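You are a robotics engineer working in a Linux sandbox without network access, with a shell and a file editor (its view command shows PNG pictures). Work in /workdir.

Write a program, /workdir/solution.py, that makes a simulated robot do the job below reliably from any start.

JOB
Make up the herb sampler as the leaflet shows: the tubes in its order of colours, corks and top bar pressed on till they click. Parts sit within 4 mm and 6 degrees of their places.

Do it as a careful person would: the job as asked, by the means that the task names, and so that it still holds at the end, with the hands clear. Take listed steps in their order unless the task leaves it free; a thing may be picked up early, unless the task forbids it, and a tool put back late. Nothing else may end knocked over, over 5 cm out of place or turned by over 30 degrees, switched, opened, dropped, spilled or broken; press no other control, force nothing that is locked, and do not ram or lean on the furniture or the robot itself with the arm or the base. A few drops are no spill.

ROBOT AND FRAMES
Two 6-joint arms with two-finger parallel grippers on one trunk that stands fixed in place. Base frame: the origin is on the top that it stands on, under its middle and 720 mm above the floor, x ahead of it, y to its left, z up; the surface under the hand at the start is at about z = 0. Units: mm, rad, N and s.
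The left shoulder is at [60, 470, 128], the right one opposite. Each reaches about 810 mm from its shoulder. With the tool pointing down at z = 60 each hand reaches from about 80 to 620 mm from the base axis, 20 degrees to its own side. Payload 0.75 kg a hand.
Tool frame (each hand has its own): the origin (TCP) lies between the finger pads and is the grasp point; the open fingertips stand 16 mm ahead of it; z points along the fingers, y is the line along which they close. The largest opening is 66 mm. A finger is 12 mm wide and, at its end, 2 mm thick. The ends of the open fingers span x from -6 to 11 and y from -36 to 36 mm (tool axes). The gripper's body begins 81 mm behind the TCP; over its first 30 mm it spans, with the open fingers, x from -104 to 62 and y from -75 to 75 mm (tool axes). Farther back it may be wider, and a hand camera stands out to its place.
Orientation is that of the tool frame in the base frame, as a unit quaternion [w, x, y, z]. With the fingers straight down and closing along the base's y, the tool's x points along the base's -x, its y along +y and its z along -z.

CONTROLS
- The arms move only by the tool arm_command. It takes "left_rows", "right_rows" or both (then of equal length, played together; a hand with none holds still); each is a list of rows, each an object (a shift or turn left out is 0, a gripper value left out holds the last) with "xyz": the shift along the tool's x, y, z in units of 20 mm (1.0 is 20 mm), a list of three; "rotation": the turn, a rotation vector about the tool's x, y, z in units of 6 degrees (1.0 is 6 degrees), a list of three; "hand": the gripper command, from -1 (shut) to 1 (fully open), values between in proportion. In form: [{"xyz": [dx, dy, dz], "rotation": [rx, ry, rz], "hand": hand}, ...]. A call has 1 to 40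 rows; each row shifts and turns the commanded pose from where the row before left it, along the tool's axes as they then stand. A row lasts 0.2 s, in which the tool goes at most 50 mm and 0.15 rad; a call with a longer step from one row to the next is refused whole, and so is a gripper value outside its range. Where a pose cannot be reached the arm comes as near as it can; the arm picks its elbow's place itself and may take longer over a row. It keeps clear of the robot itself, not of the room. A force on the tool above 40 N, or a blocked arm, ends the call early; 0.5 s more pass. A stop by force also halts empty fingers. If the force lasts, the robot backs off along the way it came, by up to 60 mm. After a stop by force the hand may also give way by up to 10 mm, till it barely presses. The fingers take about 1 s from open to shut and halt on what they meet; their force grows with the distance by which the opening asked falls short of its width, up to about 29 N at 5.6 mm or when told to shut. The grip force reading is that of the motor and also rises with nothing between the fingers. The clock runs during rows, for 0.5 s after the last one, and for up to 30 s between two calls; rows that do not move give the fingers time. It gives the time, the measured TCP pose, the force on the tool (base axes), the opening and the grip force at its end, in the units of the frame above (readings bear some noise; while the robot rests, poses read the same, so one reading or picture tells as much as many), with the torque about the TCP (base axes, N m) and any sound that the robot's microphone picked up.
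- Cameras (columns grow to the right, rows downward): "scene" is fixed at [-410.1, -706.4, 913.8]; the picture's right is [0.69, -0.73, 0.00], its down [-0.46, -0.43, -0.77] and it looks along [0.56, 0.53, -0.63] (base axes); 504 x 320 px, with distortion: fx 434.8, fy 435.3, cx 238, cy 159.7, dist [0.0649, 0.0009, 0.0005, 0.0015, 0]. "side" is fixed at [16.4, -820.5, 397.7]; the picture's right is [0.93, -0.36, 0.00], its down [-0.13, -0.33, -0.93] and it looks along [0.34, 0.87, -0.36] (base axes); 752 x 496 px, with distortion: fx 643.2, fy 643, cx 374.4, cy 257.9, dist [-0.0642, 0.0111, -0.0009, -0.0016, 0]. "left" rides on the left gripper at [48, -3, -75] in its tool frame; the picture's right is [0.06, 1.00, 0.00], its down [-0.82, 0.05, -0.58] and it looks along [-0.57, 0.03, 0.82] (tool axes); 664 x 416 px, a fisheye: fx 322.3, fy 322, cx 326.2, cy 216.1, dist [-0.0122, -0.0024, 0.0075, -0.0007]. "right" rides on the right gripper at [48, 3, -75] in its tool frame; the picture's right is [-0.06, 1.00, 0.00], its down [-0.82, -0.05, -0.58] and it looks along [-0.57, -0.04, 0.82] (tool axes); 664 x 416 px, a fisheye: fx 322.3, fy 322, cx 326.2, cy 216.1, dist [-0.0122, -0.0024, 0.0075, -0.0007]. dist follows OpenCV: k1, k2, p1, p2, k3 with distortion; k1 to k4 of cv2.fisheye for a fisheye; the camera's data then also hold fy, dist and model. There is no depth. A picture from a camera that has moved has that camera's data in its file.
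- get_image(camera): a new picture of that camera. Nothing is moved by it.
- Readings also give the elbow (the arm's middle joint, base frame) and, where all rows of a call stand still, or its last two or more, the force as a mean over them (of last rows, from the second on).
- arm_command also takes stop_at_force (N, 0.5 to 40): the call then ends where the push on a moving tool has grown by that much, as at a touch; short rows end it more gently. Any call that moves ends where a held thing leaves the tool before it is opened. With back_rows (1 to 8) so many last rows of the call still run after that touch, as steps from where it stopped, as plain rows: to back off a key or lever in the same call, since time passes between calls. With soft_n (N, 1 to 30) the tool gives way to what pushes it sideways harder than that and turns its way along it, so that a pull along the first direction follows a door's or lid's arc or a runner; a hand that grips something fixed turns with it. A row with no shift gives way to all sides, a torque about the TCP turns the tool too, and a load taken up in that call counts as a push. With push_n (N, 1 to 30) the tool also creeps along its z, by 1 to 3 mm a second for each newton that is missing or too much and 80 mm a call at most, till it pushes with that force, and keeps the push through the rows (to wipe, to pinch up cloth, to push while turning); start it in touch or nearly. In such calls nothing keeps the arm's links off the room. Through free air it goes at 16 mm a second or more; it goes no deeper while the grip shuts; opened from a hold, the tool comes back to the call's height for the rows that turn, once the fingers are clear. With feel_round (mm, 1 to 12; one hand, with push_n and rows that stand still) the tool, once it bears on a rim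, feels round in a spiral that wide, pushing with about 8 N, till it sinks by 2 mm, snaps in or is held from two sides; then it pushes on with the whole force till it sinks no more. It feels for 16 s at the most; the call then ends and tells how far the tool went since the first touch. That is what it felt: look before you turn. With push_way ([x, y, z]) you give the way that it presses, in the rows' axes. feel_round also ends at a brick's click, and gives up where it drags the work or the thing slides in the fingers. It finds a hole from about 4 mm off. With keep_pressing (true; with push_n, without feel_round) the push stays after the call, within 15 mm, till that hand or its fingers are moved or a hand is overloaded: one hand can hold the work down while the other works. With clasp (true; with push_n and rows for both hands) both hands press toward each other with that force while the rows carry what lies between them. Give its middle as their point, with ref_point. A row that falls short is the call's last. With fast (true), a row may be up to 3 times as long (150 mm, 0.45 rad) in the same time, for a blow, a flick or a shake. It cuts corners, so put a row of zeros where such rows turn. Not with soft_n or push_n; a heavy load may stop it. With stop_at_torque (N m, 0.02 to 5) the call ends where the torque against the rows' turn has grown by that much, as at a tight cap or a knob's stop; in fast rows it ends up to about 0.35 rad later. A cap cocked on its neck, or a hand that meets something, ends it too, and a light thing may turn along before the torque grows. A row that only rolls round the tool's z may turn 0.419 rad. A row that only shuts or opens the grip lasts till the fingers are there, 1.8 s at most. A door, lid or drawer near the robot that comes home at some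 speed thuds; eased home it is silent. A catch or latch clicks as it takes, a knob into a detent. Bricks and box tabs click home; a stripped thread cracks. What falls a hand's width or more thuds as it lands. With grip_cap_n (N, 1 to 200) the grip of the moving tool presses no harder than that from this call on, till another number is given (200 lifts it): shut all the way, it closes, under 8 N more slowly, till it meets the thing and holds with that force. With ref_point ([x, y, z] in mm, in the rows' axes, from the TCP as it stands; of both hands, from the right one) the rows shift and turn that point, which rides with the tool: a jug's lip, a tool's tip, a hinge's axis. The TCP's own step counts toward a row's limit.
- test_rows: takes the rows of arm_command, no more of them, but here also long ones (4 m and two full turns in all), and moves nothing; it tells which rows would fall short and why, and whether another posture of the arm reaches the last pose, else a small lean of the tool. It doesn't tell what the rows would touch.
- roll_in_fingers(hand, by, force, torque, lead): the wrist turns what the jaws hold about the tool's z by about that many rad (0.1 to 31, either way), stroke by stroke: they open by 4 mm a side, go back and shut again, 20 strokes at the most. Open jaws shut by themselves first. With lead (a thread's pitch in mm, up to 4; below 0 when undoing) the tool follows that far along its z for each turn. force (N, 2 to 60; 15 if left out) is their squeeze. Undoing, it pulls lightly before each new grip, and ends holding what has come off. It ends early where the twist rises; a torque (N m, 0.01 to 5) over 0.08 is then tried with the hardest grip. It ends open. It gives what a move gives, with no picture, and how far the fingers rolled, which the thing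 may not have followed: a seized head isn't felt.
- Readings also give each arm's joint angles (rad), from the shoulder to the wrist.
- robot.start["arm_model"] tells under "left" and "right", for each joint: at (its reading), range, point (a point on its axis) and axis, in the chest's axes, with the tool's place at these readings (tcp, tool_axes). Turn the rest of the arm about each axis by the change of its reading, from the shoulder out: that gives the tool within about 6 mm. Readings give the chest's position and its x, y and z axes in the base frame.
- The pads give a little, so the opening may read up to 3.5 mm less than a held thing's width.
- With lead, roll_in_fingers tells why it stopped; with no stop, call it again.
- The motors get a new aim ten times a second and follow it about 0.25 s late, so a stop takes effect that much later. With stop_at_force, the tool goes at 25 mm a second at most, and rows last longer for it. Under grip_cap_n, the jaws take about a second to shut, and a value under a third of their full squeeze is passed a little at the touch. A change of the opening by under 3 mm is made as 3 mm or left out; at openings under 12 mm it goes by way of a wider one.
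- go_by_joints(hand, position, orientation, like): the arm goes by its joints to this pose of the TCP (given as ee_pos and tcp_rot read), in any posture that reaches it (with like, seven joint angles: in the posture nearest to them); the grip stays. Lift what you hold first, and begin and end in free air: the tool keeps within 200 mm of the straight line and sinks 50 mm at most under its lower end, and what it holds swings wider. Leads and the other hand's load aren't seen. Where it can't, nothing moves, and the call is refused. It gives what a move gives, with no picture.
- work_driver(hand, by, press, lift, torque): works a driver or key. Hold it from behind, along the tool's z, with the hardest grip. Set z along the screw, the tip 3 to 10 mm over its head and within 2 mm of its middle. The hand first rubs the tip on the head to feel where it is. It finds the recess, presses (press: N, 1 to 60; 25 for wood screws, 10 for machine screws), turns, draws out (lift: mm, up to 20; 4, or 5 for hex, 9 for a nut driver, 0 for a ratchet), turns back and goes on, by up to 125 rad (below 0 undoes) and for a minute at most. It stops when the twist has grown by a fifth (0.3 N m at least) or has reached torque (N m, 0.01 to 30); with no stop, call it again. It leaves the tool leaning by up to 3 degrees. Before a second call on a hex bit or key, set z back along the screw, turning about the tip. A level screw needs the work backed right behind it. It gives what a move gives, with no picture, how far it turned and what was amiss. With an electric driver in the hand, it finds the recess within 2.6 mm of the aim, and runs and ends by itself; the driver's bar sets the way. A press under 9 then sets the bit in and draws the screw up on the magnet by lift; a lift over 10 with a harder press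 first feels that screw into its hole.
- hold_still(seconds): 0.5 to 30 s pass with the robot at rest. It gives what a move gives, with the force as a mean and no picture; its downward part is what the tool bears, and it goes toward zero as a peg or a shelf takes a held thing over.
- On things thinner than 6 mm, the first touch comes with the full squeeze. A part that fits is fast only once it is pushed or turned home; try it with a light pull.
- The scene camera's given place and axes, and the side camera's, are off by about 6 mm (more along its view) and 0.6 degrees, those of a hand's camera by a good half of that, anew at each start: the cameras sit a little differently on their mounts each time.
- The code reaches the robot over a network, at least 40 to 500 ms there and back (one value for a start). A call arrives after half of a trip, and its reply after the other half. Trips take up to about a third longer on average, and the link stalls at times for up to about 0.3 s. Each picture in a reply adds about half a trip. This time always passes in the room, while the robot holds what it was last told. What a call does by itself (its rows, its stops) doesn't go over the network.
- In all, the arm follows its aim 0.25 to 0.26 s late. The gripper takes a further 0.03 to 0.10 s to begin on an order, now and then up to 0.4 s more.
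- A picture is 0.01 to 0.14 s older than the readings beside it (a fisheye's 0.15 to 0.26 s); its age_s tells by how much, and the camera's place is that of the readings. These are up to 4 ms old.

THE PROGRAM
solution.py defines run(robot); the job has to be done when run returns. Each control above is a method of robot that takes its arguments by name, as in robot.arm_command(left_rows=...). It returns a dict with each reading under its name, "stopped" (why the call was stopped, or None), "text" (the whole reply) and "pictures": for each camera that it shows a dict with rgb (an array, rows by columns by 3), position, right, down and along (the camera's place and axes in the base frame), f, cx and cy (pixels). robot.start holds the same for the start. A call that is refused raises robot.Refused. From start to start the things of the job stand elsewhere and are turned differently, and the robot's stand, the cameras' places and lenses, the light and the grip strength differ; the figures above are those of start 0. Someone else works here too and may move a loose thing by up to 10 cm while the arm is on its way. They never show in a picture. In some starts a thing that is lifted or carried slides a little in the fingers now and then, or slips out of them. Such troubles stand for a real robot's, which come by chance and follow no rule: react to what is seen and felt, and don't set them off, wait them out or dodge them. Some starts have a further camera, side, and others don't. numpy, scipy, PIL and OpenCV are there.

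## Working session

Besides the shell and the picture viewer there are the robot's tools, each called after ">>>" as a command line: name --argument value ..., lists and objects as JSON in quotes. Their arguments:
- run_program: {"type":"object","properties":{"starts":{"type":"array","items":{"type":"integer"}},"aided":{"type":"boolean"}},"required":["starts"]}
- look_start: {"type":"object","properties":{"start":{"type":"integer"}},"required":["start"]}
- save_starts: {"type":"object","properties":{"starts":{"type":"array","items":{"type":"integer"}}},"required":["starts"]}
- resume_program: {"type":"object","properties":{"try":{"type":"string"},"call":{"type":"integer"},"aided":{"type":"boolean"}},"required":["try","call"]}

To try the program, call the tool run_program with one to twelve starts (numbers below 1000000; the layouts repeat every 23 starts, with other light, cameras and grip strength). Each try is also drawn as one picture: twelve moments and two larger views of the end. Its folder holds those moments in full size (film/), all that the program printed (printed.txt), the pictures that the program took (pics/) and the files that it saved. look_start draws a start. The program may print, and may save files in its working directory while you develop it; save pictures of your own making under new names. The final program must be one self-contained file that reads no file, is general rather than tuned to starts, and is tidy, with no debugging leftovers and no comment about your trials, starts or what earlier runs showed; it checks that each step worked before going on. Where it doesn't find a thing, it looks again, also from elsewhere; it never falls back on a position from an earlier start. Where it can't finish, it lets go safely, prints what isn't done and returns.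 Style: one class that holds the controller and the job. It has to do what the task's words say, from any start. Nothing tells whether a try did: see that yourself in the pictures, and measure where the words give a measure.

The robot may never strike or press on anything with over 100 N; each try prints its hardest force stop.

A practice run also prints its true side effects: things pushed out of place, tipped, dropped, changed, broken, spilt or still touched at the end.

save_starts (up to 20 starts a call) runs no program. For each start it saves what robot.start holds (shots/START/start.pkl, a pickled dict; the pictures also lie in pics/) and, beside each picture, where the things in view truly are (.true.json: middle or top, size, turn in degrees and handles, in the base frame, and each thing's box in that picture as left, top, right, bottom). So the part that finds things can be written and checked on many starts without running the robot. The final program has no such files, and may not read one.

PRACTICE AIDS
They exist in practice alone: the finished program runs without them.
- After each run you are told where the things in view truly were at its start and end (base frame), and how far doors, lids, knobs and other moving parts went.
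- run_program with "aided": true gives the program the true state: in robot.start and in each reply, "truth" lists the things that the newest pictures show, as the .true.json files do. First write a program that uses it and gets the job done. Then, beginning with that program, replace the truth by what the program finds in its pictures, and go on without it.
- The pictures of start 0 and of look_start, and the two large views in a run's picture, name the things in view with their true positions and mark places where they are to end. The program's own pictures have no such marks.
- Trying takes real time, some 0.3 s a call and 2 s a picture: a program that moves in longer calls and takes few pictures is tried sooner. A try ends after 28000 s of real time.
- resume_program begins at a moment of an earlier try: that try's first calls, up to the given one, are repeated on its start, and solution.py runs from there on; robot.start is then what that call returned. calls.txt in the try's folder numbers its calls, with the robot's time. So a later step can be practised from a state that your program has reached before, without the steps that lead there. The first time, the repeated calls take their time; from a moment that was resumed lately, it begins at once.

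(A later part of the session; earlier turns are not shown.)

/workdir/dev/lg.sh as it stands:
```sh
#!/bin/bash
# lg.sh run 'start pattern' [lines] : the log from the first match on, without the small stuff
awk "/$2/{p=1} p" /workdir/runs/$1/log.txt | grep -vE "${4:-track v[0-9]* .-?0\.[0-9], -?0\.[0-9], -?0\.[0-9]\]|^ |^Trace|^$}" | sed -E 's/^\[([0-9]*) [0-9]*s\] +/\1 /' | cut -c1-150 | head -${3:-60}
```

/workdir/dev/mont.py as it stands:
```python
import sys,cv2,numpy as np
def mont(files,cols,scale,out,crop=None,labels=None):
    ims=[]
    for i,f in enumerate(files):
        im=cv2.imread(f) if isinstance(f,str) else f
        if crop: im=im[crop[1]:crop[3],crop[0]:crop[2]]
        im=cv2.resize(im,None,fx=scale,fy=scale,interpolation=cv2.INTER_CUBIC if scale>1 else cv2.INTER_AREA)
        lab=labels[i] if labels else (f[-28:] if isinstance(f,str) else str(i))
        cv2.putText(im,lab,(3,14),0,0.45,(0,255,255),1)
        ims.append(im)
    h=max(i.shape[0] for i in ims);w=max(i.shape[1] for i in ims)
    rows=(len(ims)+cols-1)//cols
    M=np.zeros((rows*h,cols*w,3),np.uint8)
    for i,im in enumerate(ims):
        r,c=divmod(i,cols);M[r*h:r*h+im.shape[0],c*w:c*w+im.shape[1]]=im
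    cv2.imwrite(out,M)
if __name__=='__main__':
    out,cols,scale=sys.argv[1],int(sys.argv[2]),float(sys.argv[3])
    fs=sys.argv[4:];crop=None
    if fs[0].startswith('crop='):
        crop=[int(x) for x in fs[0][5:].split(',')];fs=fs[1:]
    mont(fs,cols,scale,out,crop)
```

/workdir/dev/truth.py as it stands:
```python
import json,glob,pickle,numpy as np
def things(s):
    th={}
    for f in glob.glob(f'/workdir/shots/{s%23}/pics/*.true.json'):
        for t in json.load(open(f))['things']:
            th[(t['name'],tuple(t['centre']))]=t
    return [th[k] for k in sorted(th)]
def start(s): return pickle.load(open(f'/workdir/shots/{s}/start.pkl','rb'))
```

>>> run_program --starts '[112,113,114,115,116,117,118,119,120,121,122,130]'

```text
start 112: the program ran to its end; ended at 977 s after 537 calls; force stops 0; side effects: none; picture: runs/031_start112/film.png
truly, at the start (base frame, mm): teak tube stand middle [354.0, 17.0, 73.0], turned -92.0 degrees; moringa tube middle [379.0, 409.0, 61.0], turned -80.0 degrees; roselle tube middle [320.0, 399.0, 61.0], turned -80.0 degrees; lemongrass tube middle [399.0, 295.0, 61.0], turned -80.0 degrees; blue pea tube middle [330.0, 342.0, 61.0], turned -80.0 degrees; turmeric tube middle [340.0, 285.0, 61.0], turned -80.0 degrees; basil tube middle [389.0, 352.0, 61.0], turned -80.0 degrees; cork middle [287.0, -191.0, 18.0], turned 41.0 degrees; cork middle [404.0, -313.0, 12.0], turned 161.0 degrees; cork middle [301.0, -346.0, 13.0], turned -2.0 degrees; cork middle [337.0, -195.0, 18.0], turned -78.0 degrees; cork middle [420.0, -198.0, 13.0], turned 82.0 degrees; cork middle [353.0, -294.0, 18.0], turned 4.0 degrees; top bar middle [435.0, 29.0, 8.0], turned -89.0 degrees; small parts board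 middle [338.0, -250.0, 3.0], turned -90.0 degrees; filling block middle [359.0, 347.0, 13.0], turned -80.0 degrees
truly, at the end (base frame, mm): teak tube stand middle [354.0, 17.0, 73.0], turned -92.0 degrees; moringa tube middle [359.0, 122.0, 65.0], turned -147.0 degrees; roselle tube middle [357.0, 80.0, 65.0], turned -127.0 degrees; lemongrass tube middle [356.0, 38.0, 65.0], turned -101.0 degrees; blue pea tube middle [354.0, -4.0, 65.0], turned -132.0 degrees; turmeric tube middle [352.0, -46.0, 65.0], turned -93.0 degrees; basil tube middle [350.0, -88.0, 65.0], turned -122.0 degrees; cork middle [354.0, -4.0, 121.0], turned 78.0 degrees; cork middle [356.0, 38.0, 121.0], turned -167.0 degrees; cork middle [359.0, 122.0, 121.0], turned -25.0 degrees; cork middle [352.0, -46.0, 121.0], turned -50.0 degrees; cork middle [357.0, 80.0, 121.0], turned -90.0 degrees; cork middle [350.0, -88.0, 121.0], turned 32.0 degrees; top bar middle [354.0, 17.0, 142.0], turned -92.0 degrees; filling block middle [359.0, 347.0, 13.0], turned -80.0 degrees; tea towel middle [347.0, -479.0, 15.0], its own corners [[223.0, -441.0, 1.0], [210.0, -563.0, 1.0], [485.0, -576.0, 1.0], [500.0, -434.0, 1.0]], 44% lying open

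start 113: the program ran to its end; ended at 758 s after 479 calls; force stops 0; side effects: none; picture: runs/031_start113/film.png
truly, at the start (base frame, mm): teak tube stand middle [334.0, 23.0, 73.0], turned -88.0 degrees; moringa tube middle [405.0, 388.0, 61.0], turned -101.0 degrees; roselle tube middle [346.0, 399.0, 61.0], turned -101.0 degrees; lemongrass tube middle [383.0, 274.0, 61.0], turned -101.0 degrees; blue pea tube middle [335.0, 342.0, 61.0], turned -101.0 degrees; turmeric tube middle [324.0, 285.0, 61.0], turned -101.0 degrees; basil tube middle [394.0, 331.0, 61.0], turned -101.0 degrees; cork middle [280.0, -201.0, 18.0], turned 46.0 degrees; cork middle [404.0, -254.0, 12.0], turned 11.0 degrees; cork middle [305.0, -322.0, 18.0], turned 97.0 degrees; cork middle [361.0, -206.0, 18.0], turned 97.0 degrees; cork middle [361.0, -299.0, 18.0], turned 31.0 degrees; cork middle [375.0, -355.0, 13.0], turned 29.0 degrees; top bar middle [438.0, 32.0, 8.0], turned -88.0 degrees; small parts board middle [338.0, -265.0, 3.0], turned -83.0 degrees; sampler leaflet middle [583.0, 83.0, 133.0], turned -92.0 degrees
truly, at the end (base frame, mm): teak tube stand middle [334.0, 23.0, 73.0], turned -88.0 degrees; moringa tube middle [330.0, 128.0, 65.0], turned -161.0 degrees; roselle tube middle [332.0, 86.0, 65.0], turned -145.0 degrees; lemongrass tube middle [334.0, 44.0, 65.0], turned -112.0 degrees; blue pea tube middle [336.0, 2.0, 65.0], turned -148.0 degrees; turmeric tube middle [336.0, -40.0, 65.0], turned -138.0 degrees; basil tube middle [339.0, -82.0, 65.0], turned -136.0 degrees; cork middle [336.0, 2.0, 121.0], turned 57.0 degrees; cork middle [339.0, -82.0, 121.0], turned 41.0 degrees; cork middle [332.0, 86.0, 121.0],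 turned 112.0 degrees; cork middle [336.0, -40.0, 121.0], turned 118.0 degrees; cork middle [334.0, 44.0, 121.0], turned 35.0 degrees; cork middle [330.0, 128.0, 121.0], turned -147.0 degrees; top bar middle [334.0, 23.0, 142.0], turned -88.0 degrees; filling block middle [364.0, 337.0, 13.0], turned -101.0 degrees; tea towel middle [347.0, -479.0, 15.0], its own corners [[223.0, -441.0, 1.0], [210.0, -563.0, 1.0], [485.0, -576.0, 1.0], [499.0, -434.0, 1.0]], 44% lying open

start 114: the program ran to its end; ended at 838 s after 500 calls; force stops 0; side effects: none; picture: runs/031_start114/film.png
truly, at the start (base frame, mm): teak tube stand middle [335.0, -33.0, 73.0], turned -93.0 degrees; moringa tube middle [386.0, 327.0, 61.0], turned -105.0 degrees; roselle tube middle [328.0, 343.0, 61.0], turned -105.0 degrees; lemongrass tube middle [357.0, 215.0, 61.0], turned -105.0 degrees; blue pea tube middle [314.0, 287.0, 61.0], turned -105.0 degrees; turmeric tube middle [299.0, 231.0, 61.0], turned -105.0 degrees; basil tube middle [371.0, 271.0, 61.0], turned -105.0 degrees; cork middle [264.0, -238.0, 13.0], turned 90.0 degrees; cork middle [308.0, -300.0, 18.0], turned 90.0 degrees; cork middle [308.0, -356.0, 18.0], turned 90.0 degrees; cork middle [410.0, -219.0, 13.0], turned -63.0 degrees; cork middle [368.0, -300.0, 18.0], turned 90.0 degrees; cork middle [403.0, -385.0, 12.0], turned -89.0 degrees; top bar middle [422.0, -6.0, 8.0], turned -88.0 degrees; small parts board middle [338.0, -300.0, 3.0], turned -90.0 degrees; filling block middle [342.0, 279.0, 13.0], turned -105.0 degrees
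truly, at the end (base frame, mm): teak tube stand middle [335.0, -33.0, 73.0], turned -93.0 degrees; moringa tube middle [340.0, 73.0, 65.0], turned -160.0 degrees; roselle tube middle [338.0, 30.0, 65.0], turned -143.0 degrees; lemongrass tube middle [335.0, -12.0, 65.0], turned -142.0 degrees; blue pea tube middle [333.0, -54.0, 65.0], turned -149.0 degrees; turmeric tube middle [331.0, -96.0, 65.0], turned -153.0 degrees; basil tube middle [328.0, -137.0, 65.0], turned -151.0 degrees; cork middle [340.0, 73.0, 121.0], turned -145.0 degrees; cork middle [333.0, -54.0, 121.0], turned 112.0 degrees; cork middle [328.0, -137.0, 121.0], turned 121.0 degrees; cork middle [338.0, 30.0, 121.0], turned 20.0 degrees; cork middle [331.0, -96.0, 121.0], turned 118.0 degrees; cork middle [335.0, -12.0, 121.0], turned 14.0 degrees; top bar middle [335.0, -33.0, 142.0], turned -93.0 degrees; small parts board middle [338.0, -300.0, 3.0], turned -90.0 degrees; filling block middle [341.0, 279.0, 13.0], turned -105.0 degrees

start 115: the program ran to its end; ended at 783 s after 485 calls; force stops 0; side effects: none; picture: runs/031_start115/film.png
truly, at the start (base frame, mm): teak tube stand middle [313.0, -10.0, 73.0], turned 88.0 degrees; moringa tube middle [370.0, 336.0, 61.0], turned -84.0 degrees; roselle tube middle [310.0, 330.0, 61.0], turned -84.0 degrees; lemongrass tube middle [381.0, 220.0, 61.0], turned -84.0 degrees; blue pea tube middle [316.0, 272.0, 61.0], turned -84.0 degrees; turmeric tube middle [322.0, 214.0, 61.0], turned -84.0 degrees; basil tube middle [376.0, 278.0, 61.0], turned -84.0 degrees; cork middle [290.0, -252.0, 18.0], turned 151.0 degrees; cork middle [286.0, -308.0, 18.0], turned -117.0 degrees; cork middle [337.0, -383.0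, 18.0], turned 120.0 degrees; cork middle [413.0, -268.0, 13.0], turned -95.0 degrees; cork middle [367.0, -323.0, 18.0], turned 90.0 degrees; cork middle [388.0, -386.0, 18.0], turned -179.0 degrees; top bar middle [446.0, -20.0, 8.0], turned 96.0 degrees; small parts board middle [337.0, -323.0, 3.0], turned -90.0 degrees; filling block middle [346.0, 275.0, 13.0], turned -84.0 degrees
truly, at the end (base frame, mm): teak tube stand middle [313.0, -10.0, 73.0], turned 88.0 degrees; moringa tube middle [310.0, -115.0, 65.0], turned -139.0 degrees; roselle tube middle [311.0, -74.0, 65.0], turned -118.0 degrees; lemongrass tube middle [312.0, -31.0, 65.0], turned -94.0 degrees; blue pea tube middle [314.0, 10.0, 65.0], turned -108.0 degrees; turmeric tube middle [315.0, 53.0, 65.0], turned -101.0 degrees; basil tube middle [316.0, 94.0, 65.0], turned -130.0 degrees; cork middle [312.0, -31.0, 121.0], turned 165.0 degrees; cork middle [311.0, -74.0, 121.0], turned -95.0 degrees; cork middle [314.0, 10.0, 121.0], turned -154.0 degrees; cork middle [316.0, 94.0, 121.0], turned 14.0 degrees; cork middle [310.0, -115.0, 121.0], turned 122.0 degrees; cork middle [315.0, 53.0, 121.0], turned -74.0 degrees; top bar middle [313.0, -10.0, 142.0], turned 88.0 degrees; small parts board middle [337.0, -323.0, 3.0], turned -90.0 degrees; filling block middle [346.0, 275.0, 13.0], turned -84.0 degrees

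start 116: the program ran to its end; ended at 1191 s after 577 calls; force stops 0; side effects: none; picture: runs/031_start116/film.png
truly, at the start (base frame, mm): teak tube stand middle [326.0, 93.0, 73.0], turned -90.0 degrees; moringa tube middle [399.0, 431.0, 61.0], turned -86.0 degrees; roselle tube middle [339.0, 427.0, 61.0], turned -86.0 degrees; lemongrass tube middle [407.0, 315.0, 61.0], turned -86.0 degrees; blue pea tube middle [343.0, 369.0, 61.0], turned -86.0 degrees; turmeric tube middle [347.0, 311.0, 61.0], turned -86.0 degrees; basil tube middle [403.0, 373.0, 61.0], turned -86.0 degrees; cork middle [326.0, -107.0, 13.0], turned 147.0 degrees; cork middle [308.0, -200.0, 18.0], turned 90.0 degrees; cork middle [317.0, -273.0, 18.0], turned -172.0 degrees; cork middle [360.0, -145.0, 18.0], turned 16.0 degrees; cork middle [368.0, -200.0, 18.0], turned 90.0 degrees; cork middle [368.0, -256.0, 18.0], turned 90.0 degrees; top bar middle [416.0, -37.0, 8.0], turned 92.0 degrees; small parts board middle [338.0, -200.0, 3.0], turned -90.0 degrees; filling block middle [373.0, 371.0, 13.0], turned -86.0 degrees
truly, at the end (base frame, mm): teak tube stand middle [326.0, 93.0, 73.0], turned -90.0 degrees; moringa tube middle [326.0, 198.0, 65.0], turned -155.0 degrees; roselle tube middle [326.0, 156.0, 65.0], turned -140.0 degrees; lemongrass tube middle [326.0, 114.0, 65.0], turned -123.0 degrees; blue pea tube middle [327.0, 72.0, 65.0], turned -143.0 degrees; turmeric tube middle [326.0, 30.0, 65.0], turned -102.0 degrees; basil tube middle [327.0, -12.0, 65.0], turned -131.0 degrees; cork middle [326.0, 198.0, 121.0], turned 165.0 degrees; cork middle [327.0, -12.0, 121.0], turned 106.0 degrees; cork middle [326.0, 156.0, 121.0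], turned -151.0 degrees; cork middle [327.0, 72.0, 121.0], turned -1.0 degrees; cork middle [326.0, 30.0, 121.0], turned 114.0 degrees; cork middle [326.0, 114.0, 121.0], turned 145.0 degrees; top bar middle [326.0, 93.0, 142.0], turned 90.0 degrees; tea towel middle [347.0, -429.0, 15.0], its own corners [[223.0, -391.0, 1.0], [210.0, -513.0, 1.0], [485.0, -526.0, 1.0], [500.0, -384.0, 1.0]], 44% lying open; filling block middle [373.0, 371.0, 13.0], turned -86.0 degrees

start 117: the program ran to its end; ended at 936 s after 501 calls; force stops 0; side effects: none; picture: runs/031_start117/film.png
truly, at the start (base frame, mm): teak tube stand middle [345.0, 75.0, 73.0], turned -94.0 degrees; moringa tube middle [403.0, 427.0, 61.0], turned -107.0 degrees; roselle tube middle [346.0, 445.0, 61.0], turned -107.0 degrees; lemongrass tube middle [368.0, 316.0, 61.0], turned -107.0 degrees; blue pea tube middle [329.0, 389.0, 61.0], turned -107.0 degrees; turmeric tube middle [311.0, 334.0, 61.0], turned -107.0 degrees; basil tube middle [386.0, 371.0, 61.0], turned -107.0 degrees; cork middle [300.0, -150.0, 18.0], turned -147.0 degrees; cork middle [380.0, -259.0, 18.0], turned -51.0 degrees; cork middle [277.0, -280.0, 12.0], turned -164.0 degrees; cork middle [375.0, -144.0, 18.0], turned 90.0 degrees; cork middle [375.0, -200.0, 18.0], turned 90.0 degrees; cork middle [330.0, -308.0, 13.0], turned 6.0 degrees; top bar middle [447.0, 64.0, 8.0], turned -86.0 degrees; small parts board middle [345.0, -200.0, 3.0], turned -90.0 degrees; filling block middle [357.0, 380.0, 13.0], turned -107.0 degrees
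truly, at the end (base frame, mm): teak tube stand middle [345.0, 75.0, 73.0], turned -94.0 degrees; moringa tube middle [352.0, 180.0, 65.0], turned 180.0 degrees; roselle tube middle [349.0, 139.0, 65.0], turned -151.0 degrees; lemongrass tube middle [346.0, 97.0, 65.0], turned -129.0 degrees; blue pea tube middle [343.0, 55.0, 65.0], turned -155.0 degrees; turmeric tube middle [340.0, 13.0, 65.0], turned -159.0 degrees; basil tube middle [336.0, -29.0, 65.0], turned -155.0 degrees; cork middle [340.0, 13.0, 121.0], turned -145.0 degrees; cork middle [346.0, 97.0, 121.0], turned 15.0 degrees; cork middle [349.0, 139.0, 121.0], turned -108.0 degrees; cork middle [343.0, 55.0, 121.0], turned 100.0 degrees; cork middle [336.0, -29.0, 121.0], turned 104.0 degrees; cork middle [352.0, 180.0, 121.0], turned -13.0 degrees; top bar middle [345.0, 75.0, 142.0], turned -94.0 degrees; filling block middle [357.0, 381.0, 13.0], turned -107.0 degrees; tea towel middle [347.0, -429.0, 15.0], its own corners [[223.0, -391.0, 1.0], [210.0, -513.0, 1.0], [485.0, -526.0, 1.0], [500.0, -384.0, 1.0]], 44% lying open

start 118: the program ran to its end; ended at 844 s after 484 calls; force stops 1, the hardest at 40 N; side effects: none; picture: runs/031_start118/film.png
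truly, at the start (base frame, mm): teak tube stand middle [334.0, 14.0, 73.0], turned -87.0 degrees; moringa tube middle [350.0, 377.0, 61.0], turned -90.0 degrees; roselle tube middle [290.0, 377.0, 61.0], turned -90.0 degrees; lemongrass tube middle [350.0, 261.0, 61.0], turned -90.0 degrees; blue pea tube middle [290.0, 319.0, 61.0], turned -90.0 degrees; turmeric tube middle [290.0, 261.0, 61.0], turned -90.0 degrees; basil tube middle [350.0, 319.0, 61.0], turned -90.0 degrees; cork middle [294.0, -189.0, 18.0], turned 22.0 degrees; cork middle [340.0, -263.0, 18.0], turned -68.0 degrees; cork middle [313.0, -329.0, 18.0], turned -135.0 degrees; cork middle [365.0, -197.0, 18.0], turned 89.0 degrees; cork middle [408.0, -281.0, 12.0], turned 60.0 degrees; cork middle [378.0, -354.0, 13.0], turned -22.0 degrees; top bar middle [441.0, 43.0, 8.0], turned -89.0 degrees; small parts board middle [333.0, -252.0, 3.0], turned -91.0 degrees; filling block middle [320.0, 319.0, 13.0], turned -90.0 degrees
truly, at the end (base frame, mm): teak tube stand middle [334.0, 14.0, 73.0], turned -87.0 degrees; moringa tube middle [329.0, 119.0, 65.0], turned -144.0 degrees; roselle tube middle [330.0, 78.0, 65.0], turned -124.0 degrees; lemongrass tube middle [333.0, 35.0, 65.0], turned -96.0 degrees; blue pea tube middle [335.0, -7.0, 65.0], turned -128.0 degrees; turmeric tube middle [337.0, -48.0, 65.0], turned -104.0 degrees; basil tube middle [339.0, -91.0, 65.0], turned -119.0 degrees; cork middle [335.0, -7.0, 121.0], turned 65.0 degrees; cork middle [339.0, -91.0, 121.0], turned -40.0 degrees; cork middle [330.0, 78.0, 121.0], turned -129.0 degrees; cork middle [337.0, -48.0, 121.0], turned 95.0 degrees; cork middle [333.0, 35.0, 121.0], turned 94.0 degrees; cork middle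 [329.0, 119.0, 121.0], turned 149.0 degrees; top bar middle [334.0, 14.0, 142.0], turned -87.0 degrees; filling block middle [320.0, 319.0, 13.0], turned -90.0 degrees; tea towel middle [347.0, -479.0, 15.0], its own corners [[223.0, -441.0, 1.0], [210.0, -563.0, 1.0], [485.0, -576.0, 1.0], [499.0, -434.0, 1.0]], 44% lying open

start 119: the program ran to its end; ended at 854 s after 535 calls; force stops 0; side effects: none; picture: runs/031_start119/film.png
truly, at the start (base frame, mm): teak tube stand middle [273.0, 47.0, 73.0], turned 57.0 degrees; moringa tube middle [405.0, 373.0, 61.0], turned -110.0 degrees; roselle tube middle [348.0, 394.0, 61.0], turned -110.0 degrees; lemongrass tube middle [365.0, 264.0, 61.0], turned -110.0 degrees; blue pea tube middle [329.0, 339.0, 61.0], turned -110.0 degrees; turmeric tube middle [309.0, 285.0, 61.0], turned -110.0 degrees; basil tube middle [385.0, 319.0, 61.0], turned -110.0 degrees; cork middle [335.0, -158.0, 18.0], turned 69.0 degrees; cork middle [320.0, -227.0, 18.0], turned 173.0 degrees; cork middle [291.0, -264.0, 18.0], turned 76.0 degrees; cork middle [387.0, -157.0, 18.0], turned 65.0 degrees; cork middle [417.0, -215.0, 13.0], turned 75.0 degrees; cork middle [349.0, -279.0, 18.0], turned 76.0 degrees; top bar middle [472.0, -7.0, 8.0], turned -90.0 degrees; small parts board middle [334.0, -217.0, 3.0], turned -104.0 degrees; filling block middle [357.0, 329.0, 13.0], turned -110.0 degrees
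truly, at the end (base frame, mm): teak tube stand middle [273.0, 47.0, 73.0], turned 57.0 degrees; moringa tube middle [216.0, -41.0, 65.0], turned 172.0 degrees; roselle tube middle [239.0, -5.0, 65.0], turned 171.0 degrees; lemongrass tube middle [261.0, 30.0, 65.0], turned -170.0 degrees; blue pea tube middle [284.0, 65.0, 65.0], turned 179.0 degrees; turmeric tube middle [308.0, 100.0, 65.0], turned -167.0 degrees; basil tube middle [330.0, 135.0, 65.0], turned 166.0 degrees; cork middle [239.0, -5.0, 121.0], turned 91.0 degrees; cork middle [216.0, -41.0, 121.0], turned -159.0 degrees; cork middle [284.0, 65.0, 121.0], turned 106.0 degrees; cork middle [261.0, 30.0, 121.0], turned 93.0 degrees; cork middle [330.0, 135.0, 121.0], turned 68.0 degrees; cork middle [308.0, 100.0, 121.0], turned -171.0 degrees; top bar middle [273.0, 47.0, 142.0], turned -123.0 degrees; filling block middle [357.0, 329.0, 13.0], turned -110.0 degrees; tea towel middle [347.0, -479.0, 15.0], its own corners [[223.0, -441.0, 1.0], [210.0, -563.0, 1.0], [485.0, -576.0, 1.0], [499.0, -434.0, 1.0]], 44% lying open

start 120: the program ran to its end; ended at 1133 s after 630 calls; force stops 0; side effects: none; picture: runs/031_start120/film.png
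truly, at the start (base frame, mm): teak tube stand middle [329.0, 44.0, 73.0], turned -102.0 degrees; moringa tube middle [365.0, 409.0, 61.0], turned -71.0 degrees; roselle tube middle [308.0, 390.0, 61.0], turned -71.0 degrees; lemongrass tube middle [402.0, 299.0, 61.0], turned -71.0 degrees; blue pea tube middle [327.0, 335.0, 61.0], turned -71.0 degrees; turmeric tube middle [345.0, 280.0, 61.0], turned -71.0 degrees; basil tube middle [384.0, 354.0, 61.0], turned -71.0 degrees; cork middle [326.0, -238.0, 18.0], turned -174.0 degrees; cork middle [426.0, -195.0, 14.0], turned 94.0 degrees; cork middle [372.0, -259.0, 18.0], turned 165.0 degrees; cork middle [367.0, -145.0, 13.0], turned 175.0 degrees; cork middle [293.0, -142.0, 13.0], turned 5.0 degrees; cork middle [379.0, -349.0, 13.0], turned -6.0 degrees; top bar middle [447.0, 20.0, 8.0], turned -86.0 degrees; filling block middle [355.0, 344.0, 13.0], turned -71.0 degrees; small parts board middle [347.0, -248.0, 3.0], turned -93.0 degrees
truly, at the end (base frame, mm): teak tube stand middle [242.0, 42.0, 73.0], turned -104.0 degrees; moringa tube middle [267.0, 144.0, 65.0], turned -148.0 degrees; roselle tube middle [257.0, 103.0, 65.0], turned -128.0 degrees; lemongrass tube middle [248.0, 62.0, 65.0], turned -104.0 degrees; blue pea tube middle [237.0, 22.0, 65.0], turned -134.0 degrees; turmeric tube middle [227.0, -20.0, 65.0], turned -112.0 degrees; basil tube middle [217.0, -60.0, 65.0], turned -127.0 degrees; cork middle [237.0, 22.0, 121.0], turned -124.0 degrees; cork middle [257.0, 103.0, 121.0], turned 131.0 degrees; cork middle [227.0, -20.0, 121.0], turned -152.0 degrees; cork middle [248.0, 62.0, 121.0], turned 151.0 degrees; cork middle [217.0, -60.0, 121.0], turned 112.0 degrees; cork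 middle [267.0, 144.0, 121.0], turned -154.0 degrees; top bar middle [242.0, 42.0, 142.0], turned -104.0 degrees; filling block middle [355.0, 345.0, 13.0], turned -71.0 degrees; tea towel middle [347.0, -479.0, 15.0], its own corners [[223.0, -441.0, 1.0], [210.0, -563.0, 1.0], [485.0, -576.0, 1.0], [500.0, -434.0, 1.0]], 44% lying open

start 121: the program ran to its end; ended at 802 s after 483 calls; force stops 0; side effects: none; picture: runs/031_start121/film.png
truly, at the start (base frame, mm): teak tube stand middle [296.0, 50.0, 73.0], turned -121.0 degrees; moringa tube middle [360.0, 378.0, 61.0], turned -76.0 degrees; roselle tube middle [302.0, 364.0, 61.0], turned -76.0 degrees; lemongrass tube middle [388.0, 265.0, 61.0], turned -76.0 degrees; blue pea tube middle [316.0, 307.0, 61.0], turned -76.0 degrees; turmeric tube middle [330.0, 251.0, 61.0], turned -76.0 degrees; basil tube middle [374.0, 322.0, 61.0], turned -76.0 degrees; cork middle [313.0, -151.0, 13.0], turned -126.0 degrees; cork middle [311.0, -253.0, 18.0], turned 74.0 degrees; cork middle [386.0, -336.0, 12.0], turned 39.0 degrees; cork middle [404.0, -170.0, 12.0], turned 163.0 degrees; cork middle [420.0, -265.0, 13.0], turned -172.0 degrees; cork middle [341.0, -358.0, 13.0], turned 133.0 degrees; top bar middle [456.0, 30.0, 8.0], turned -90.0 degrees; filling block middle [345.0, 315.0, 13.0], turned -76.0 degrees; small parts board middle [339.0, -261.0, 3.0], turned -106.0 degrees
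truly, at the end (base frame, mm): teak tube stand middle [296.0, 50.0, 73.0], turned -121.0 degrees; moringa tube middle [350.0, 140.0, 65.0], turned -162.0 degrees; roselle tube middle [329.0, 104.0, 65.0], turned -142.0 degrees; lemongrass tube middle [306.0, 68.0, 65.0], turned -109.0 degrees; blue pea tube middle [286.0, 32.0, 65.0], turned -134.0 degrees; turmeric tube middle [264.0, -4.0, 65.0], turned -128.0 degrees; basil tube middle [242.0, -40.0, 65.0], turned -138.0 degrees; cork middle [306.0, 68.0, 121.0], turned -141.0 degrees; cork middle [264.0, -4.0, 121.0], turned 93.0 degrees; cork middle [242.0, -40.0, 121.0], turned 92.0 degrees; cork middle [286.0, 32.0, 121.0], turned -178.0 degrees; cork middle [329.0, 104.0, 121.0], turned -115.0 degrees; cork middle [350.0, 140.0, 121.0], turned -121.0 degrees; top bar middle [296.0, 50.0, 142.0], turned -121.0 degrees; filling block middle [344.0, 315.0, 13.0], turned -76.0 degrees; tea towel middle [347.0, -479.0, 15.0], its own corners [[223.0, -441.0, 1.0], [210.0, -563.0, 1.0], [485.0, -576.0, 1.0], [499.0, -434.0, 1.0]], 44% lying open

start 122: the program ran to its end; ended at 855 s after 499 calls; force stops 0; side effects: none; picture: runs/031_start122/film.png
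truly, at the start (base frame, mm): teak tube stand middle [328.0, -20.0, 73.0], turned -90.0 degrees; moringa tube middle [378.0, 326.0, 61.0], turned -101.0 degrees; roselle tube middle [319.0, 337.0, 61.0], turned -101.0 degrees; lemongrass tube middle [355.0, 212.0, 61.0], turned -101.0 degrees; blue pea tube middle [308.0, 281.0, 61.0], turned -101.0 degrees; turmeric tube middle [296.0, 224.0, 61.0], turned -101.0 degrees; basil tube middle [366.0, 269.0, 61.0], turned -101.0 degrees; cork middle [315.0, -205.0, 13.0], turned -57.0 degrees; cork middle [308.0, -300.0, 18.0], turned 90.0 degrees; cork middle [272.0, -380.0, 12.0], turned 28.0 degrees; cork middle [368.0, -244.0, 18.0], turned 90.0 degrees; cork middle [369.0, -291.0, 18.0], turned 14.0 degrees; cork middle [364.0, -346.0, 18.0], turned 14.0 degrees; top bar middle [443.0, -10.0, 8.0], turned -76.0 degrees; small parts board middle [338.0, -300.0, 3.0], turned -90.0 degrees; filling block middle [337.0, 275.0, 13.0], turned -101.0 degrees
truly, at the end (base frame, mm): teak tube stand middle [328.0, -20.0, 73.0], turned -90.0 degrees; moringa tube middle [328.0, 85.0, 65.0], turned -151.0 degrees; roselle tube middle [328.0, 43.0, 65.0], turned -133.0 degrees; lemongrass tube middle [328.0, 2.0, 65.0], turned -120.0 degrees; blue pea tube middle [329.0, -41.0, 65.0], turned -139.0 degrees; turmeric tube middle [329.0, -83.0, 65.0], turned -57.0 degrees; basil tube middle [329.0, -126.0, 65.0], turned -143.0 degrees; cork middle [328.0, 85.0, 121.0], turned -81.0 degrees; cork middle [329.0, -126.0, 121.0], turned 116.0 degrees; cork middle [328.0, 43.0, 121.0], turned 141.0 degrees; cork middle [329.0, -41.0, 121.0], turned 99.0 degrees; cork middle [329.0, -83.0, 121.0], turned 44.0 degrees;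 cork middle [328.0, 2.0, 121.0], turned 52.0 degrees; top bar middle [328.0, -20.0, 142.0], turned -90.0 degrees; filling block middle [337.0, 275.0, 13.0], turned -101.0 degrees; small parts board middle [338.0, -300.0, 3.0], turned -90.0 degrees

start 130: the program ran to its end; ended at 885 s after 479 calls; force stops 0; side effects: none; picture: runs/031_start130/film.png
truly, at the start (base frame, mm): teak tube stand middle [324.0, 59.0, 73.0], turned -85.0 degrees; moringa tube middle [368.0, 406.0, 61.0], turned -74.0 degrees; roselle tube middle [310.0, 389.0, 61.0], turned -74.0 degrees; lemongrass tube middle [400.0, 295.0, 61.0], turned -74.0 degrees; blue pea tube middle [326.0, 334.0, 61.0], turned -74.0 degrees; turmeric tube middle [343.0, 278.0, 61.0], turned -74.0 degrees; basil tube middle [384.0, 350.0, 61.0], turned -74.0 degrees; cork middle [290.0, -137.0, 13.0], turned 167.0 degrees; cork middle [291.0, -240.0, 18.0], turned 83.0 degrees; cork middle [315.0, -341.0, 12.0], turned -175.0 degrees; cork middle [341.0, -170.0, 18.0], turned -165.0 degrees; cork middle [351.0, -248.0, 18.0], turned 83.0 degrees; cork middle [385.0, -303.0, 13.0], turned 107.0 degrees; top bar middle [444.0, 54.0, 8.0], turned -86.0 degrees; small parts board middle [321.0, -244.0, 3.0], turned -97.0 degrees; filling block middle [355.0, 342.0, 13.0], turned -74.0 degrees
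truly, at the end (base frame, mm): teak tube stand middle [324.0, 59.0, 73.0], turned -85.0 degrees; moringa tube middle [314.0, 163.0, 65.0], turned -147.0 degrees; roselle tube middle [319.0, 121.0, 65.0], turned -111.0 degrees; lemongrass tube middle [323.0, 80.0, 65.0], turned -102.0 degrees; blue pea tube middle [326.0, 38.0, 65.0], turned -116.0 degrees; turmeric tube middle [329.0, -4.0, 65.0], turned -94.0 degrees; basil tube middle [333.0, -46.0, 65.0], turned -108.0 degrees; cork middle [319.0, 121.0, 121.0], turned -180.0 degrees; cork middle [329.0, -4.0, 121.0], turned 104.0 degrees; cork middle [323.0, 80.0, 121.0], turned -61.0 degrees; cork middle [326.0, 38.0, 121.0], turned -146.0 degrees; cork middle [333.0, -46.0, 121.0], turned 110.0 degrees; cork middle [314.0, 163.0, 121.0], turned -144.0 degrees; top bar middle [324.0, 59.0, 142.0], turned -85.0 degrees; filling block middle [353.0, 342.0, 13.0], turned -73.0 degrees; tea towel middle [347.0, -479.0, 15.0], its own corners [[223.0, -441.0, 1.0], [210.0, -563.0, 1.0], [485.0, -576.0, 1.0], [499.0, -434.0, 1.0]], 44% lying open
```

```bash
cd /workdir/dev; cat > trb.sh <<'EOF'
#!/bin/bash
for d in /workdir/runs/$1_start*; do echo "== ${d##*start} snaps $(grep -c 'snap' $d/log.txt)"; grep -E "TROUBLE|STOPPED|REFUSED|thud" $d/log.txt | cut -c1-150 | head -${2:-8}; done
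EOF
chmod +x trb.sh; ./trb.sh 031
```

```text
== 112 snaps 7
== 113 snaps 7
[306 480s] TROUBLE in take cork([357.9, -298.2, 15.0] t1) plan(R [15, 18, 0] c7) : the cork is not where it was
== 114 snaps 7
== 115 snaps 7
== 116 snaps 7
[262 536s] TROUBLE in take cork([310.5, -196.3, 13.6] t0) plan(R [48, 10, 0] c5) : the cork is not where it was
[530 1100s] TROUBLE in put top bar : top bar sits askew
== 117 snaps 7
== 118 snaps 7
[476 832s] STOPPED arm_command stopped in row 4 (left hand): the force on the tool passed its limit at 40 N (the readings are from after the stop); th
[476 832s] TROUBLE in thumb top bar 0 : stopped in row 4 (left hand): the force on the tool passed its limit at 40 N (the readings are from after the 
== 119 snaps 7
== 120 snaps 7
[306 530s] TROUBLE in take cork([185.0, -150.0, 13.8] t92) plan(R [45, 50, 0] c21) : the cork is not where it was
[311 540s] TROUBLE in take cork([195.6, -152.9, 13.6] t93) plan(R [44, 50, 0] c23) : the right arm finds no free way to [ 160. -188.   55.]
== 121 snaps 7
== 122 snaps 7
[161 273s] STOPPED arm_command stopped in row 6 (left hand): the held thing left the tool; the commanded pose is now the measured one
[161 273s] TROUBLE in take tube([293.1, 222.8, 58.9] t0) plan(L [-17, 26, 0] c3) : the tube has slipped out of the fingers
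== 130 snaps 7
```

```bash
cd /workdir/dev; ./lg.sh 031_start116 'put top bar' 62 'track v[0-9]* .-?0\.[0-9], -?0\.[0-9], -?0\.[0-9]\]|CHECK' | cut -c1-110; echo; ./lg.sh 031_start118 'inspect top bar' 30 'track|CHECK' | cut -c1-110
```

```text
479 > put top bar
482 > take top bar([415.6, -24.2, 8.8] t0) plan(L [272, 26, -13] c24)
485 locate v485 top bar([420.1, -32.7, 9.7] t0) -> True
487 ease [-1.8, 0.4, -3.1, -1.1] -> [-1.6, 0.2, -3.1, -0.1]
488 ease [-1.6, 0.2, -3.1, -0.1] -> [-1.4, 0.1, -3.2, 0.9]
489 ease [-1.4, 0.1, -3.2, 0.9] -> [-1.4, 0.1, -3.3, 0.6]
490 ease [-1.4, 0.1, -3.3, 0.6] -> [-1.7, 0.3, -3.4, -0.9]
491 ease [-1.7, 0.3, -3.4, -0.9] -> [-1.5, 0.2, -3.6, -1.1]
492 ease [-1.5, 0.2, -3.6, -1.1] -> [-1.5, 0.1, -3.6, 0.7]
493 opening 0 31.3 29.8
495 carry L [[328.9, 94.9, 134.0] [328.9, 94.9, 134.0]] 30 0.50 -> 0
495 > insert L [0.0, 0.0, 134.0]
497 load v497 L True [-0.8, 0.1, 1.5][-0.5, 0.1, -0.5]
501 load v501 R False [0.0, 0.0, 0.0][0.0, 0.0, 0.0]
504 load v504 R True [-1.0, 0.1, 0.5][-0.6, 0.5, 0.0]
505 ease [-0.4, 1.5, -4.9, -0.5] -> [0.1, 0.3, 1.5, 0.3]
506 ease [0.1, 0.3, -7.5, 0.3] -> [-0.1, 0.3, -4.1, 0.3]
507 wring [0.1, 0.6, -0.9, 1.0]
508 ease [-0.2, -0.3, -2.0, -0.7] -> [-0.2, -0.3, -2.0, -0.7]
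509 ease [-0.2, -0.3, -2.0, -0.7] -> [-0.3, -0.3, -1.9, -0.7]
510 ease [-0.3, -0.3, -2.0, -0.7] -> [-0.4, -0.3, -1.9, -0.7]
511 ease [-0.4, -0.3, -2.0, -0.7] -> [-0.3, -0.4, -2.0, -0.6]
512 ease [-0.3, -0.4, -2.0, -0.6] -> [-0.3, -0.4, -1.9, -0.6]
515 load v515 L True [-0.6, 0.0, -0.1][0.2, -1.8, 0.3]
519 load v519 R True [-0.1, 0.2, -0.1][-0.8, 0.1, 0.0]
520 ease [0.1, -0.2, -3.8, -0.9] -> [-0.2, 0.2, -1.0, -0.1]
521 ease [-0.2, 0.2, -10.0, -0.1] -> [-0.2, -0.2, -3.5, -0.1]
522 wring [0.0, 0.2, -0.2, -0.1]
523 ease [-0.2, -0.4, -2.0, 0.0] -> [-0.3, -0.4, -2.0, 0.0]
524 wring [0.1, -0.2, -4.0, 0.4]
525 ease [-0.5, -0.1, -5.7, -0.3] -> [-0.9, -0.0, -0.9, -0.0]
527 opening 42.20 42.3 0.1
528 > inspect top bar
530 measure v530 top bar [-0.2, 0.3, 7.0][2.1, -0.1, 0.3]
530 TROUBLE in put top bar : top bar sits askew
530 > recover 
532 > put top bar
536 > take top bar([328.3, 94.7, 149.0] t2) plan(L [271, 10, 0] c5)
539 locate v539 top bar([329.1, 90.1, 144.7] t1) -> True
541 ease [3.3, 2.0, 1.2, 0.8] -> [0.7, -0.7, 0.2, 0.5]
542 opening 0 29.2 30.0
544 carry L [[328.5, 94.7, 134.0] [328.5, 94.7, 134.0]] 30 0.50 -> 0
544 > insert L [0.0, 0.0, 134.0]
546 load v546 L True [0.3, 0.1, 1.5][0.2, -1.4, 0.3]
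550 load v550 R True [3.2, -0.1, -0.9][0.4, -0.5, 0.0]
551 ease [0.9, -2.8, -3.6, 0.6] -> [-0.6, -0.1, -2.2, -0.0]
552 ease [-0.6, -0.1, -2.2, -0.0] -> [0.8, 0.2, 2.4, -0.1]
553 ease [0.8, 0.2, 2.4, -0.1] -> [0.2, -0.3, 2.3, -0.1]
554 ease [0.2, -0.3, 2.3, -0.1] -> [-0.1, 0.6, -1.3, 0.0]
555 ease [-0.1, 0.6, -10.3, 0.0] -> [-0.1, 0.0, -0.7, -0.1]
556 ease [-0.1, 0.0, -6.0, -0.1] -> [-0.6, 0.2, -2.0, 0.3]
558 opening 42.20 42.1 0.1
559 > inspect top bar
561 measure v561 top bar [0.6, 0.0, 1.2][-0.1, -0.1, -0.1]
561 > thumb top bar 0.17
566 ease [0.6, 0.8, -5.7, -0.2] -> [-0.6, -0.0, -1.7, -0.3]
567 ease [-0.6, -0.0, -10.7, -0.3] -> [0.5, 0.3, -3.6, 0.0]
567 touch [-0.3, 0.5, 152.8] lean 17
568 pressed [-0.1, 0.0, -0.2] [0.5, -0.5, 8.9]
569 pressed [-0.6, 0.2, -0.3] [5.6, -2.1, 13.7]
570 pressed [-1.0, -0.1, -0.3] [15.1, -0.7, 20.4]
571 pressed [-1.0, -0.0, -0.3] [13.9, -3.5, 22.4]

462 > inspect top bar
464 measure v464 top bar [0.5, -0.2, 0.7][-0.4, 0.5, -0.3]
464 > thumb top bar 0
469 ease [-0.5, 1.7, -6.4, 0.3] -> [-0.2, 0.1, 0.8, -0.6]
470 ease [-0.2, 0.1, -8.2, -0.6] -> [-0.6, 0.1, -3.7, 0.3]
470 touch [-0.1, -0.5, 152.7] lean 16
471 pressed [-0.7, -0.1, -0.1] [-11.5, 0.3, 2.5]
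472 pressed [-0.7, -0.2, -0.5] [13.9, -0.9, 20.8]
473 pressed [-0.7, -0.2, -0.6] [16.8, 0.1, 23.3]
474 pressed [-0.7, -0.3, -0.6] [1.1, 0.7, 20.0]
475 pressed [-0.8, -0.3, -0.7] [5.6, 0.2, 21.0]
476 SOUND heard: snap
476 STOPPED arm_command stopped in row 4 (left hand): the force on the tool passed its limit at 40 N (the read
476 TROUBLE in thumb top bar 0 : stopped in row 4 (left hand): the force on the tool passed its limit at 40 N 
476 > recover 
478 > put top bar
478 > inspect top bar
480 measure v480 top bar None
483 measure v483 top bar [0.5, 0.0, 0.3][0.1, 0.0, -0.0]
```

View /workdir/runs/031_start115/film.png

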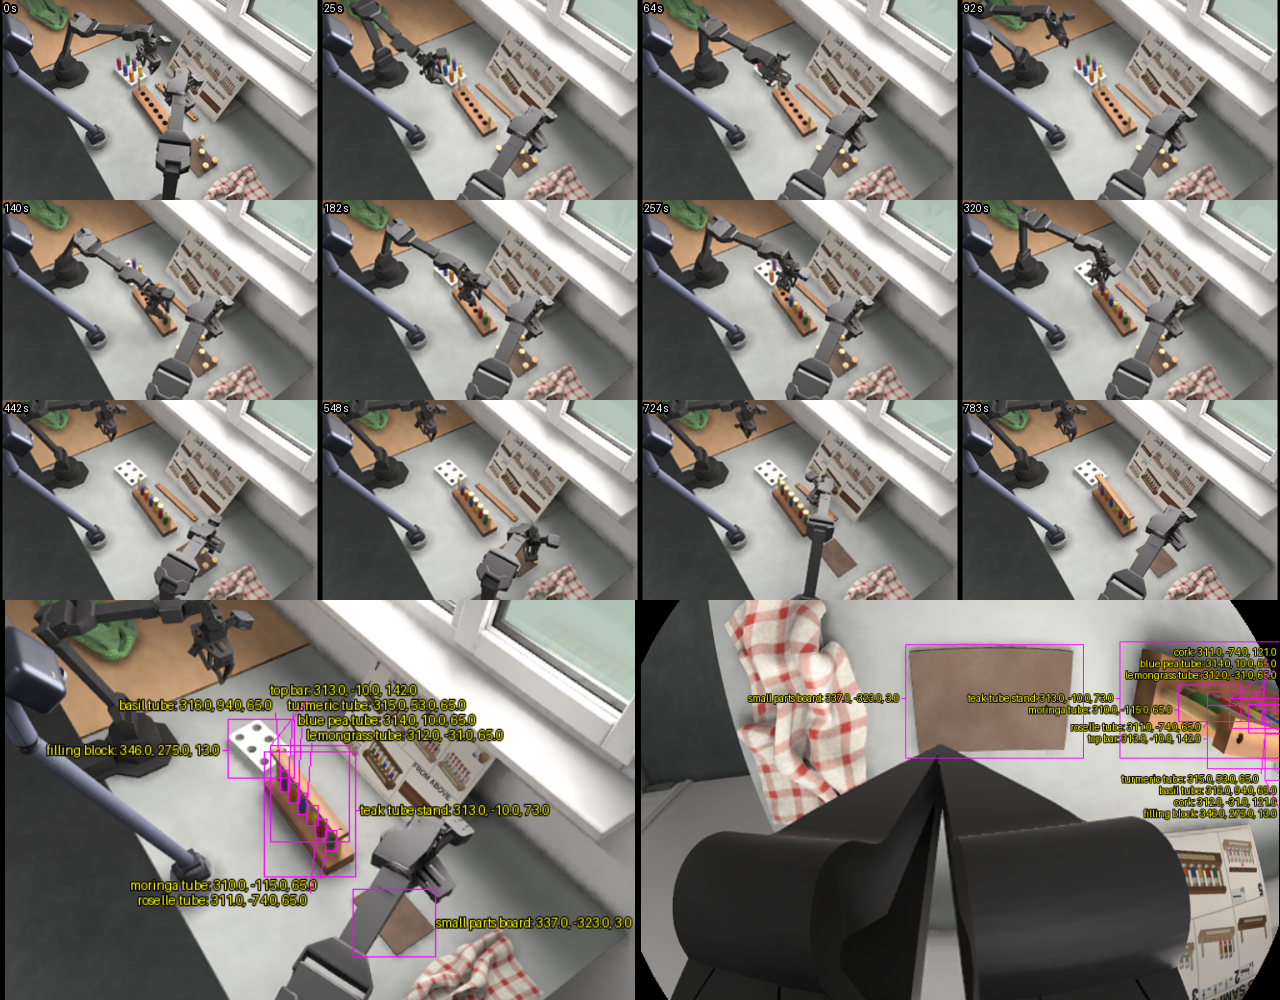

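```bash
cd /workdir/dev; cat sim.py | head -60; cat > t86.py <<'EOF'
from off import *
for p in sorted(glob.glob('/workdir/runs/02[12567]_*')+glob.glob('/workdir/runs/029_*')+glob.glob('/workdir/runs/03*')):
    try: L=pickle.load(open(p+'/log.pkl','rb'))
    except Exception: continue
    seed=int(p.split('start')[-1]);t=[t for t in truth.things(seed%23) if 'stand' in t['name']][0]
    d=L['state'][24:26]-t['centre'][:2]
    if np.linalg.norm(d)>20:
        k=[e['number'] for e in L['views'] if np.linalg.norm(e['state'][24:26]-L['state'][24:26])<15][0]
        print(p[-12:],t['centre'][:2],d.round(),k)
EOF
python3 t86.py
```

```text
"""planning without the robot, on the true layouts"""
from off import *
LEAF={0:(620,-24,-90),5:(625,-51,-90),1:(586,-9,-79),10:(602,-83,-95),11:(620,72,-92),12:(620,35,-88),15:(613,43,-94),2:(603,148,-94),20:(605,-60,-90),22:(595,17,-83),4:(615,-9,-87),6:(593,36,-90),9:(613,190,-90)}
class Dry(HerbSampler):
    def __init__(s,seed,rs=0):
        r=Fake();r.start=truth.start(seed);super().__init__(r);s.state[:]=0;s.q={};s.op={};s.moves=[];rng=np.random.default_rng(rs)
        for arm in (s.left,s.right):
            x,y,z,f,l=PARKING;s.q[arm.name]=follow(arm,[make_pose((x,y*arm.side,z),tool_axes(0))])[0];s.op[arm.name]=66
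        for t in truth.things(seed):
            c=np.array(t['centre']);n=t['name']
            if 'teak' in n: s.state[24:]=*c[:2],np.radians(t['yaw']%180);s.front=t['yaw']<0
            elif n.endswith('tube'): s.parts.append(SimpleNamespace(kind=TUBE,pose=level_pose(*c[:2],6),name=n.split()[0]))
            elif n=='cork': s.parts.append(SimpleNamespace(kind=CORK,pose=resting(CORK,c,6*(c[2]>16),np.radians(t['tilt']),rng.uniform(0,6.28))))
            elif n=='top bar': s.parts.append(SimpleNamespace(kind=BAR,pose=level_pose(*c[:2],0,np.radians(t['yaw']))))
        ys=[p.pose[1,3] for p in s.parts];s.span=(min(ys)-40,max(ys)+40)
        x,y,yaw=LEAF.get(seed%23,(615,0,-90));a=np.radians(yaw+90);half=np.array([LEAFLET_LENGTH/2,LEAFLET_WIDTH/2,30])
        sheet=make_pose(np.array([x,y,0])-96.5*direction(a),turn(a*UP)@turn((0,-LEAFLET_SLOPE,0)));s.fixtures['leaflet']=sheet@make_pose(half*(1,0,-1)),half,0.
    def joints(s,arm): return s.q[arm.name]
    def opening(s,arm): return s.op[arm.name]
    def move(s,arm,*goals,speed=32,opening=None,free=True):
        poses=[p for leg in zip((s.pose(arm),*goals),goals) for p in trace(arm,*leg,speed)];ch=follow(arm,poses,s.q[arm.name])
        if ch is None: raise NoWay('cannot follow')
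        s.q[arm.name]=ch[-1];s.moves.append(len(goals))
        if opening is not None: s.op[arm.name]=opening
/022_start15 [324.0, 59.0] [-74.  22.] 31
/022_start21 [334.0, 23.0] [-51. -22.] 25
/027_start54 [317.0, 81.0] [-51.  35.] 31
/029_start91 [335.0, -33.0] [-71.  39.] 22
030_start106 [340.0, 37.0] [-28.  52.] 25
031_start120 [329.0, 44.0] [-85.  -0.] 22
```

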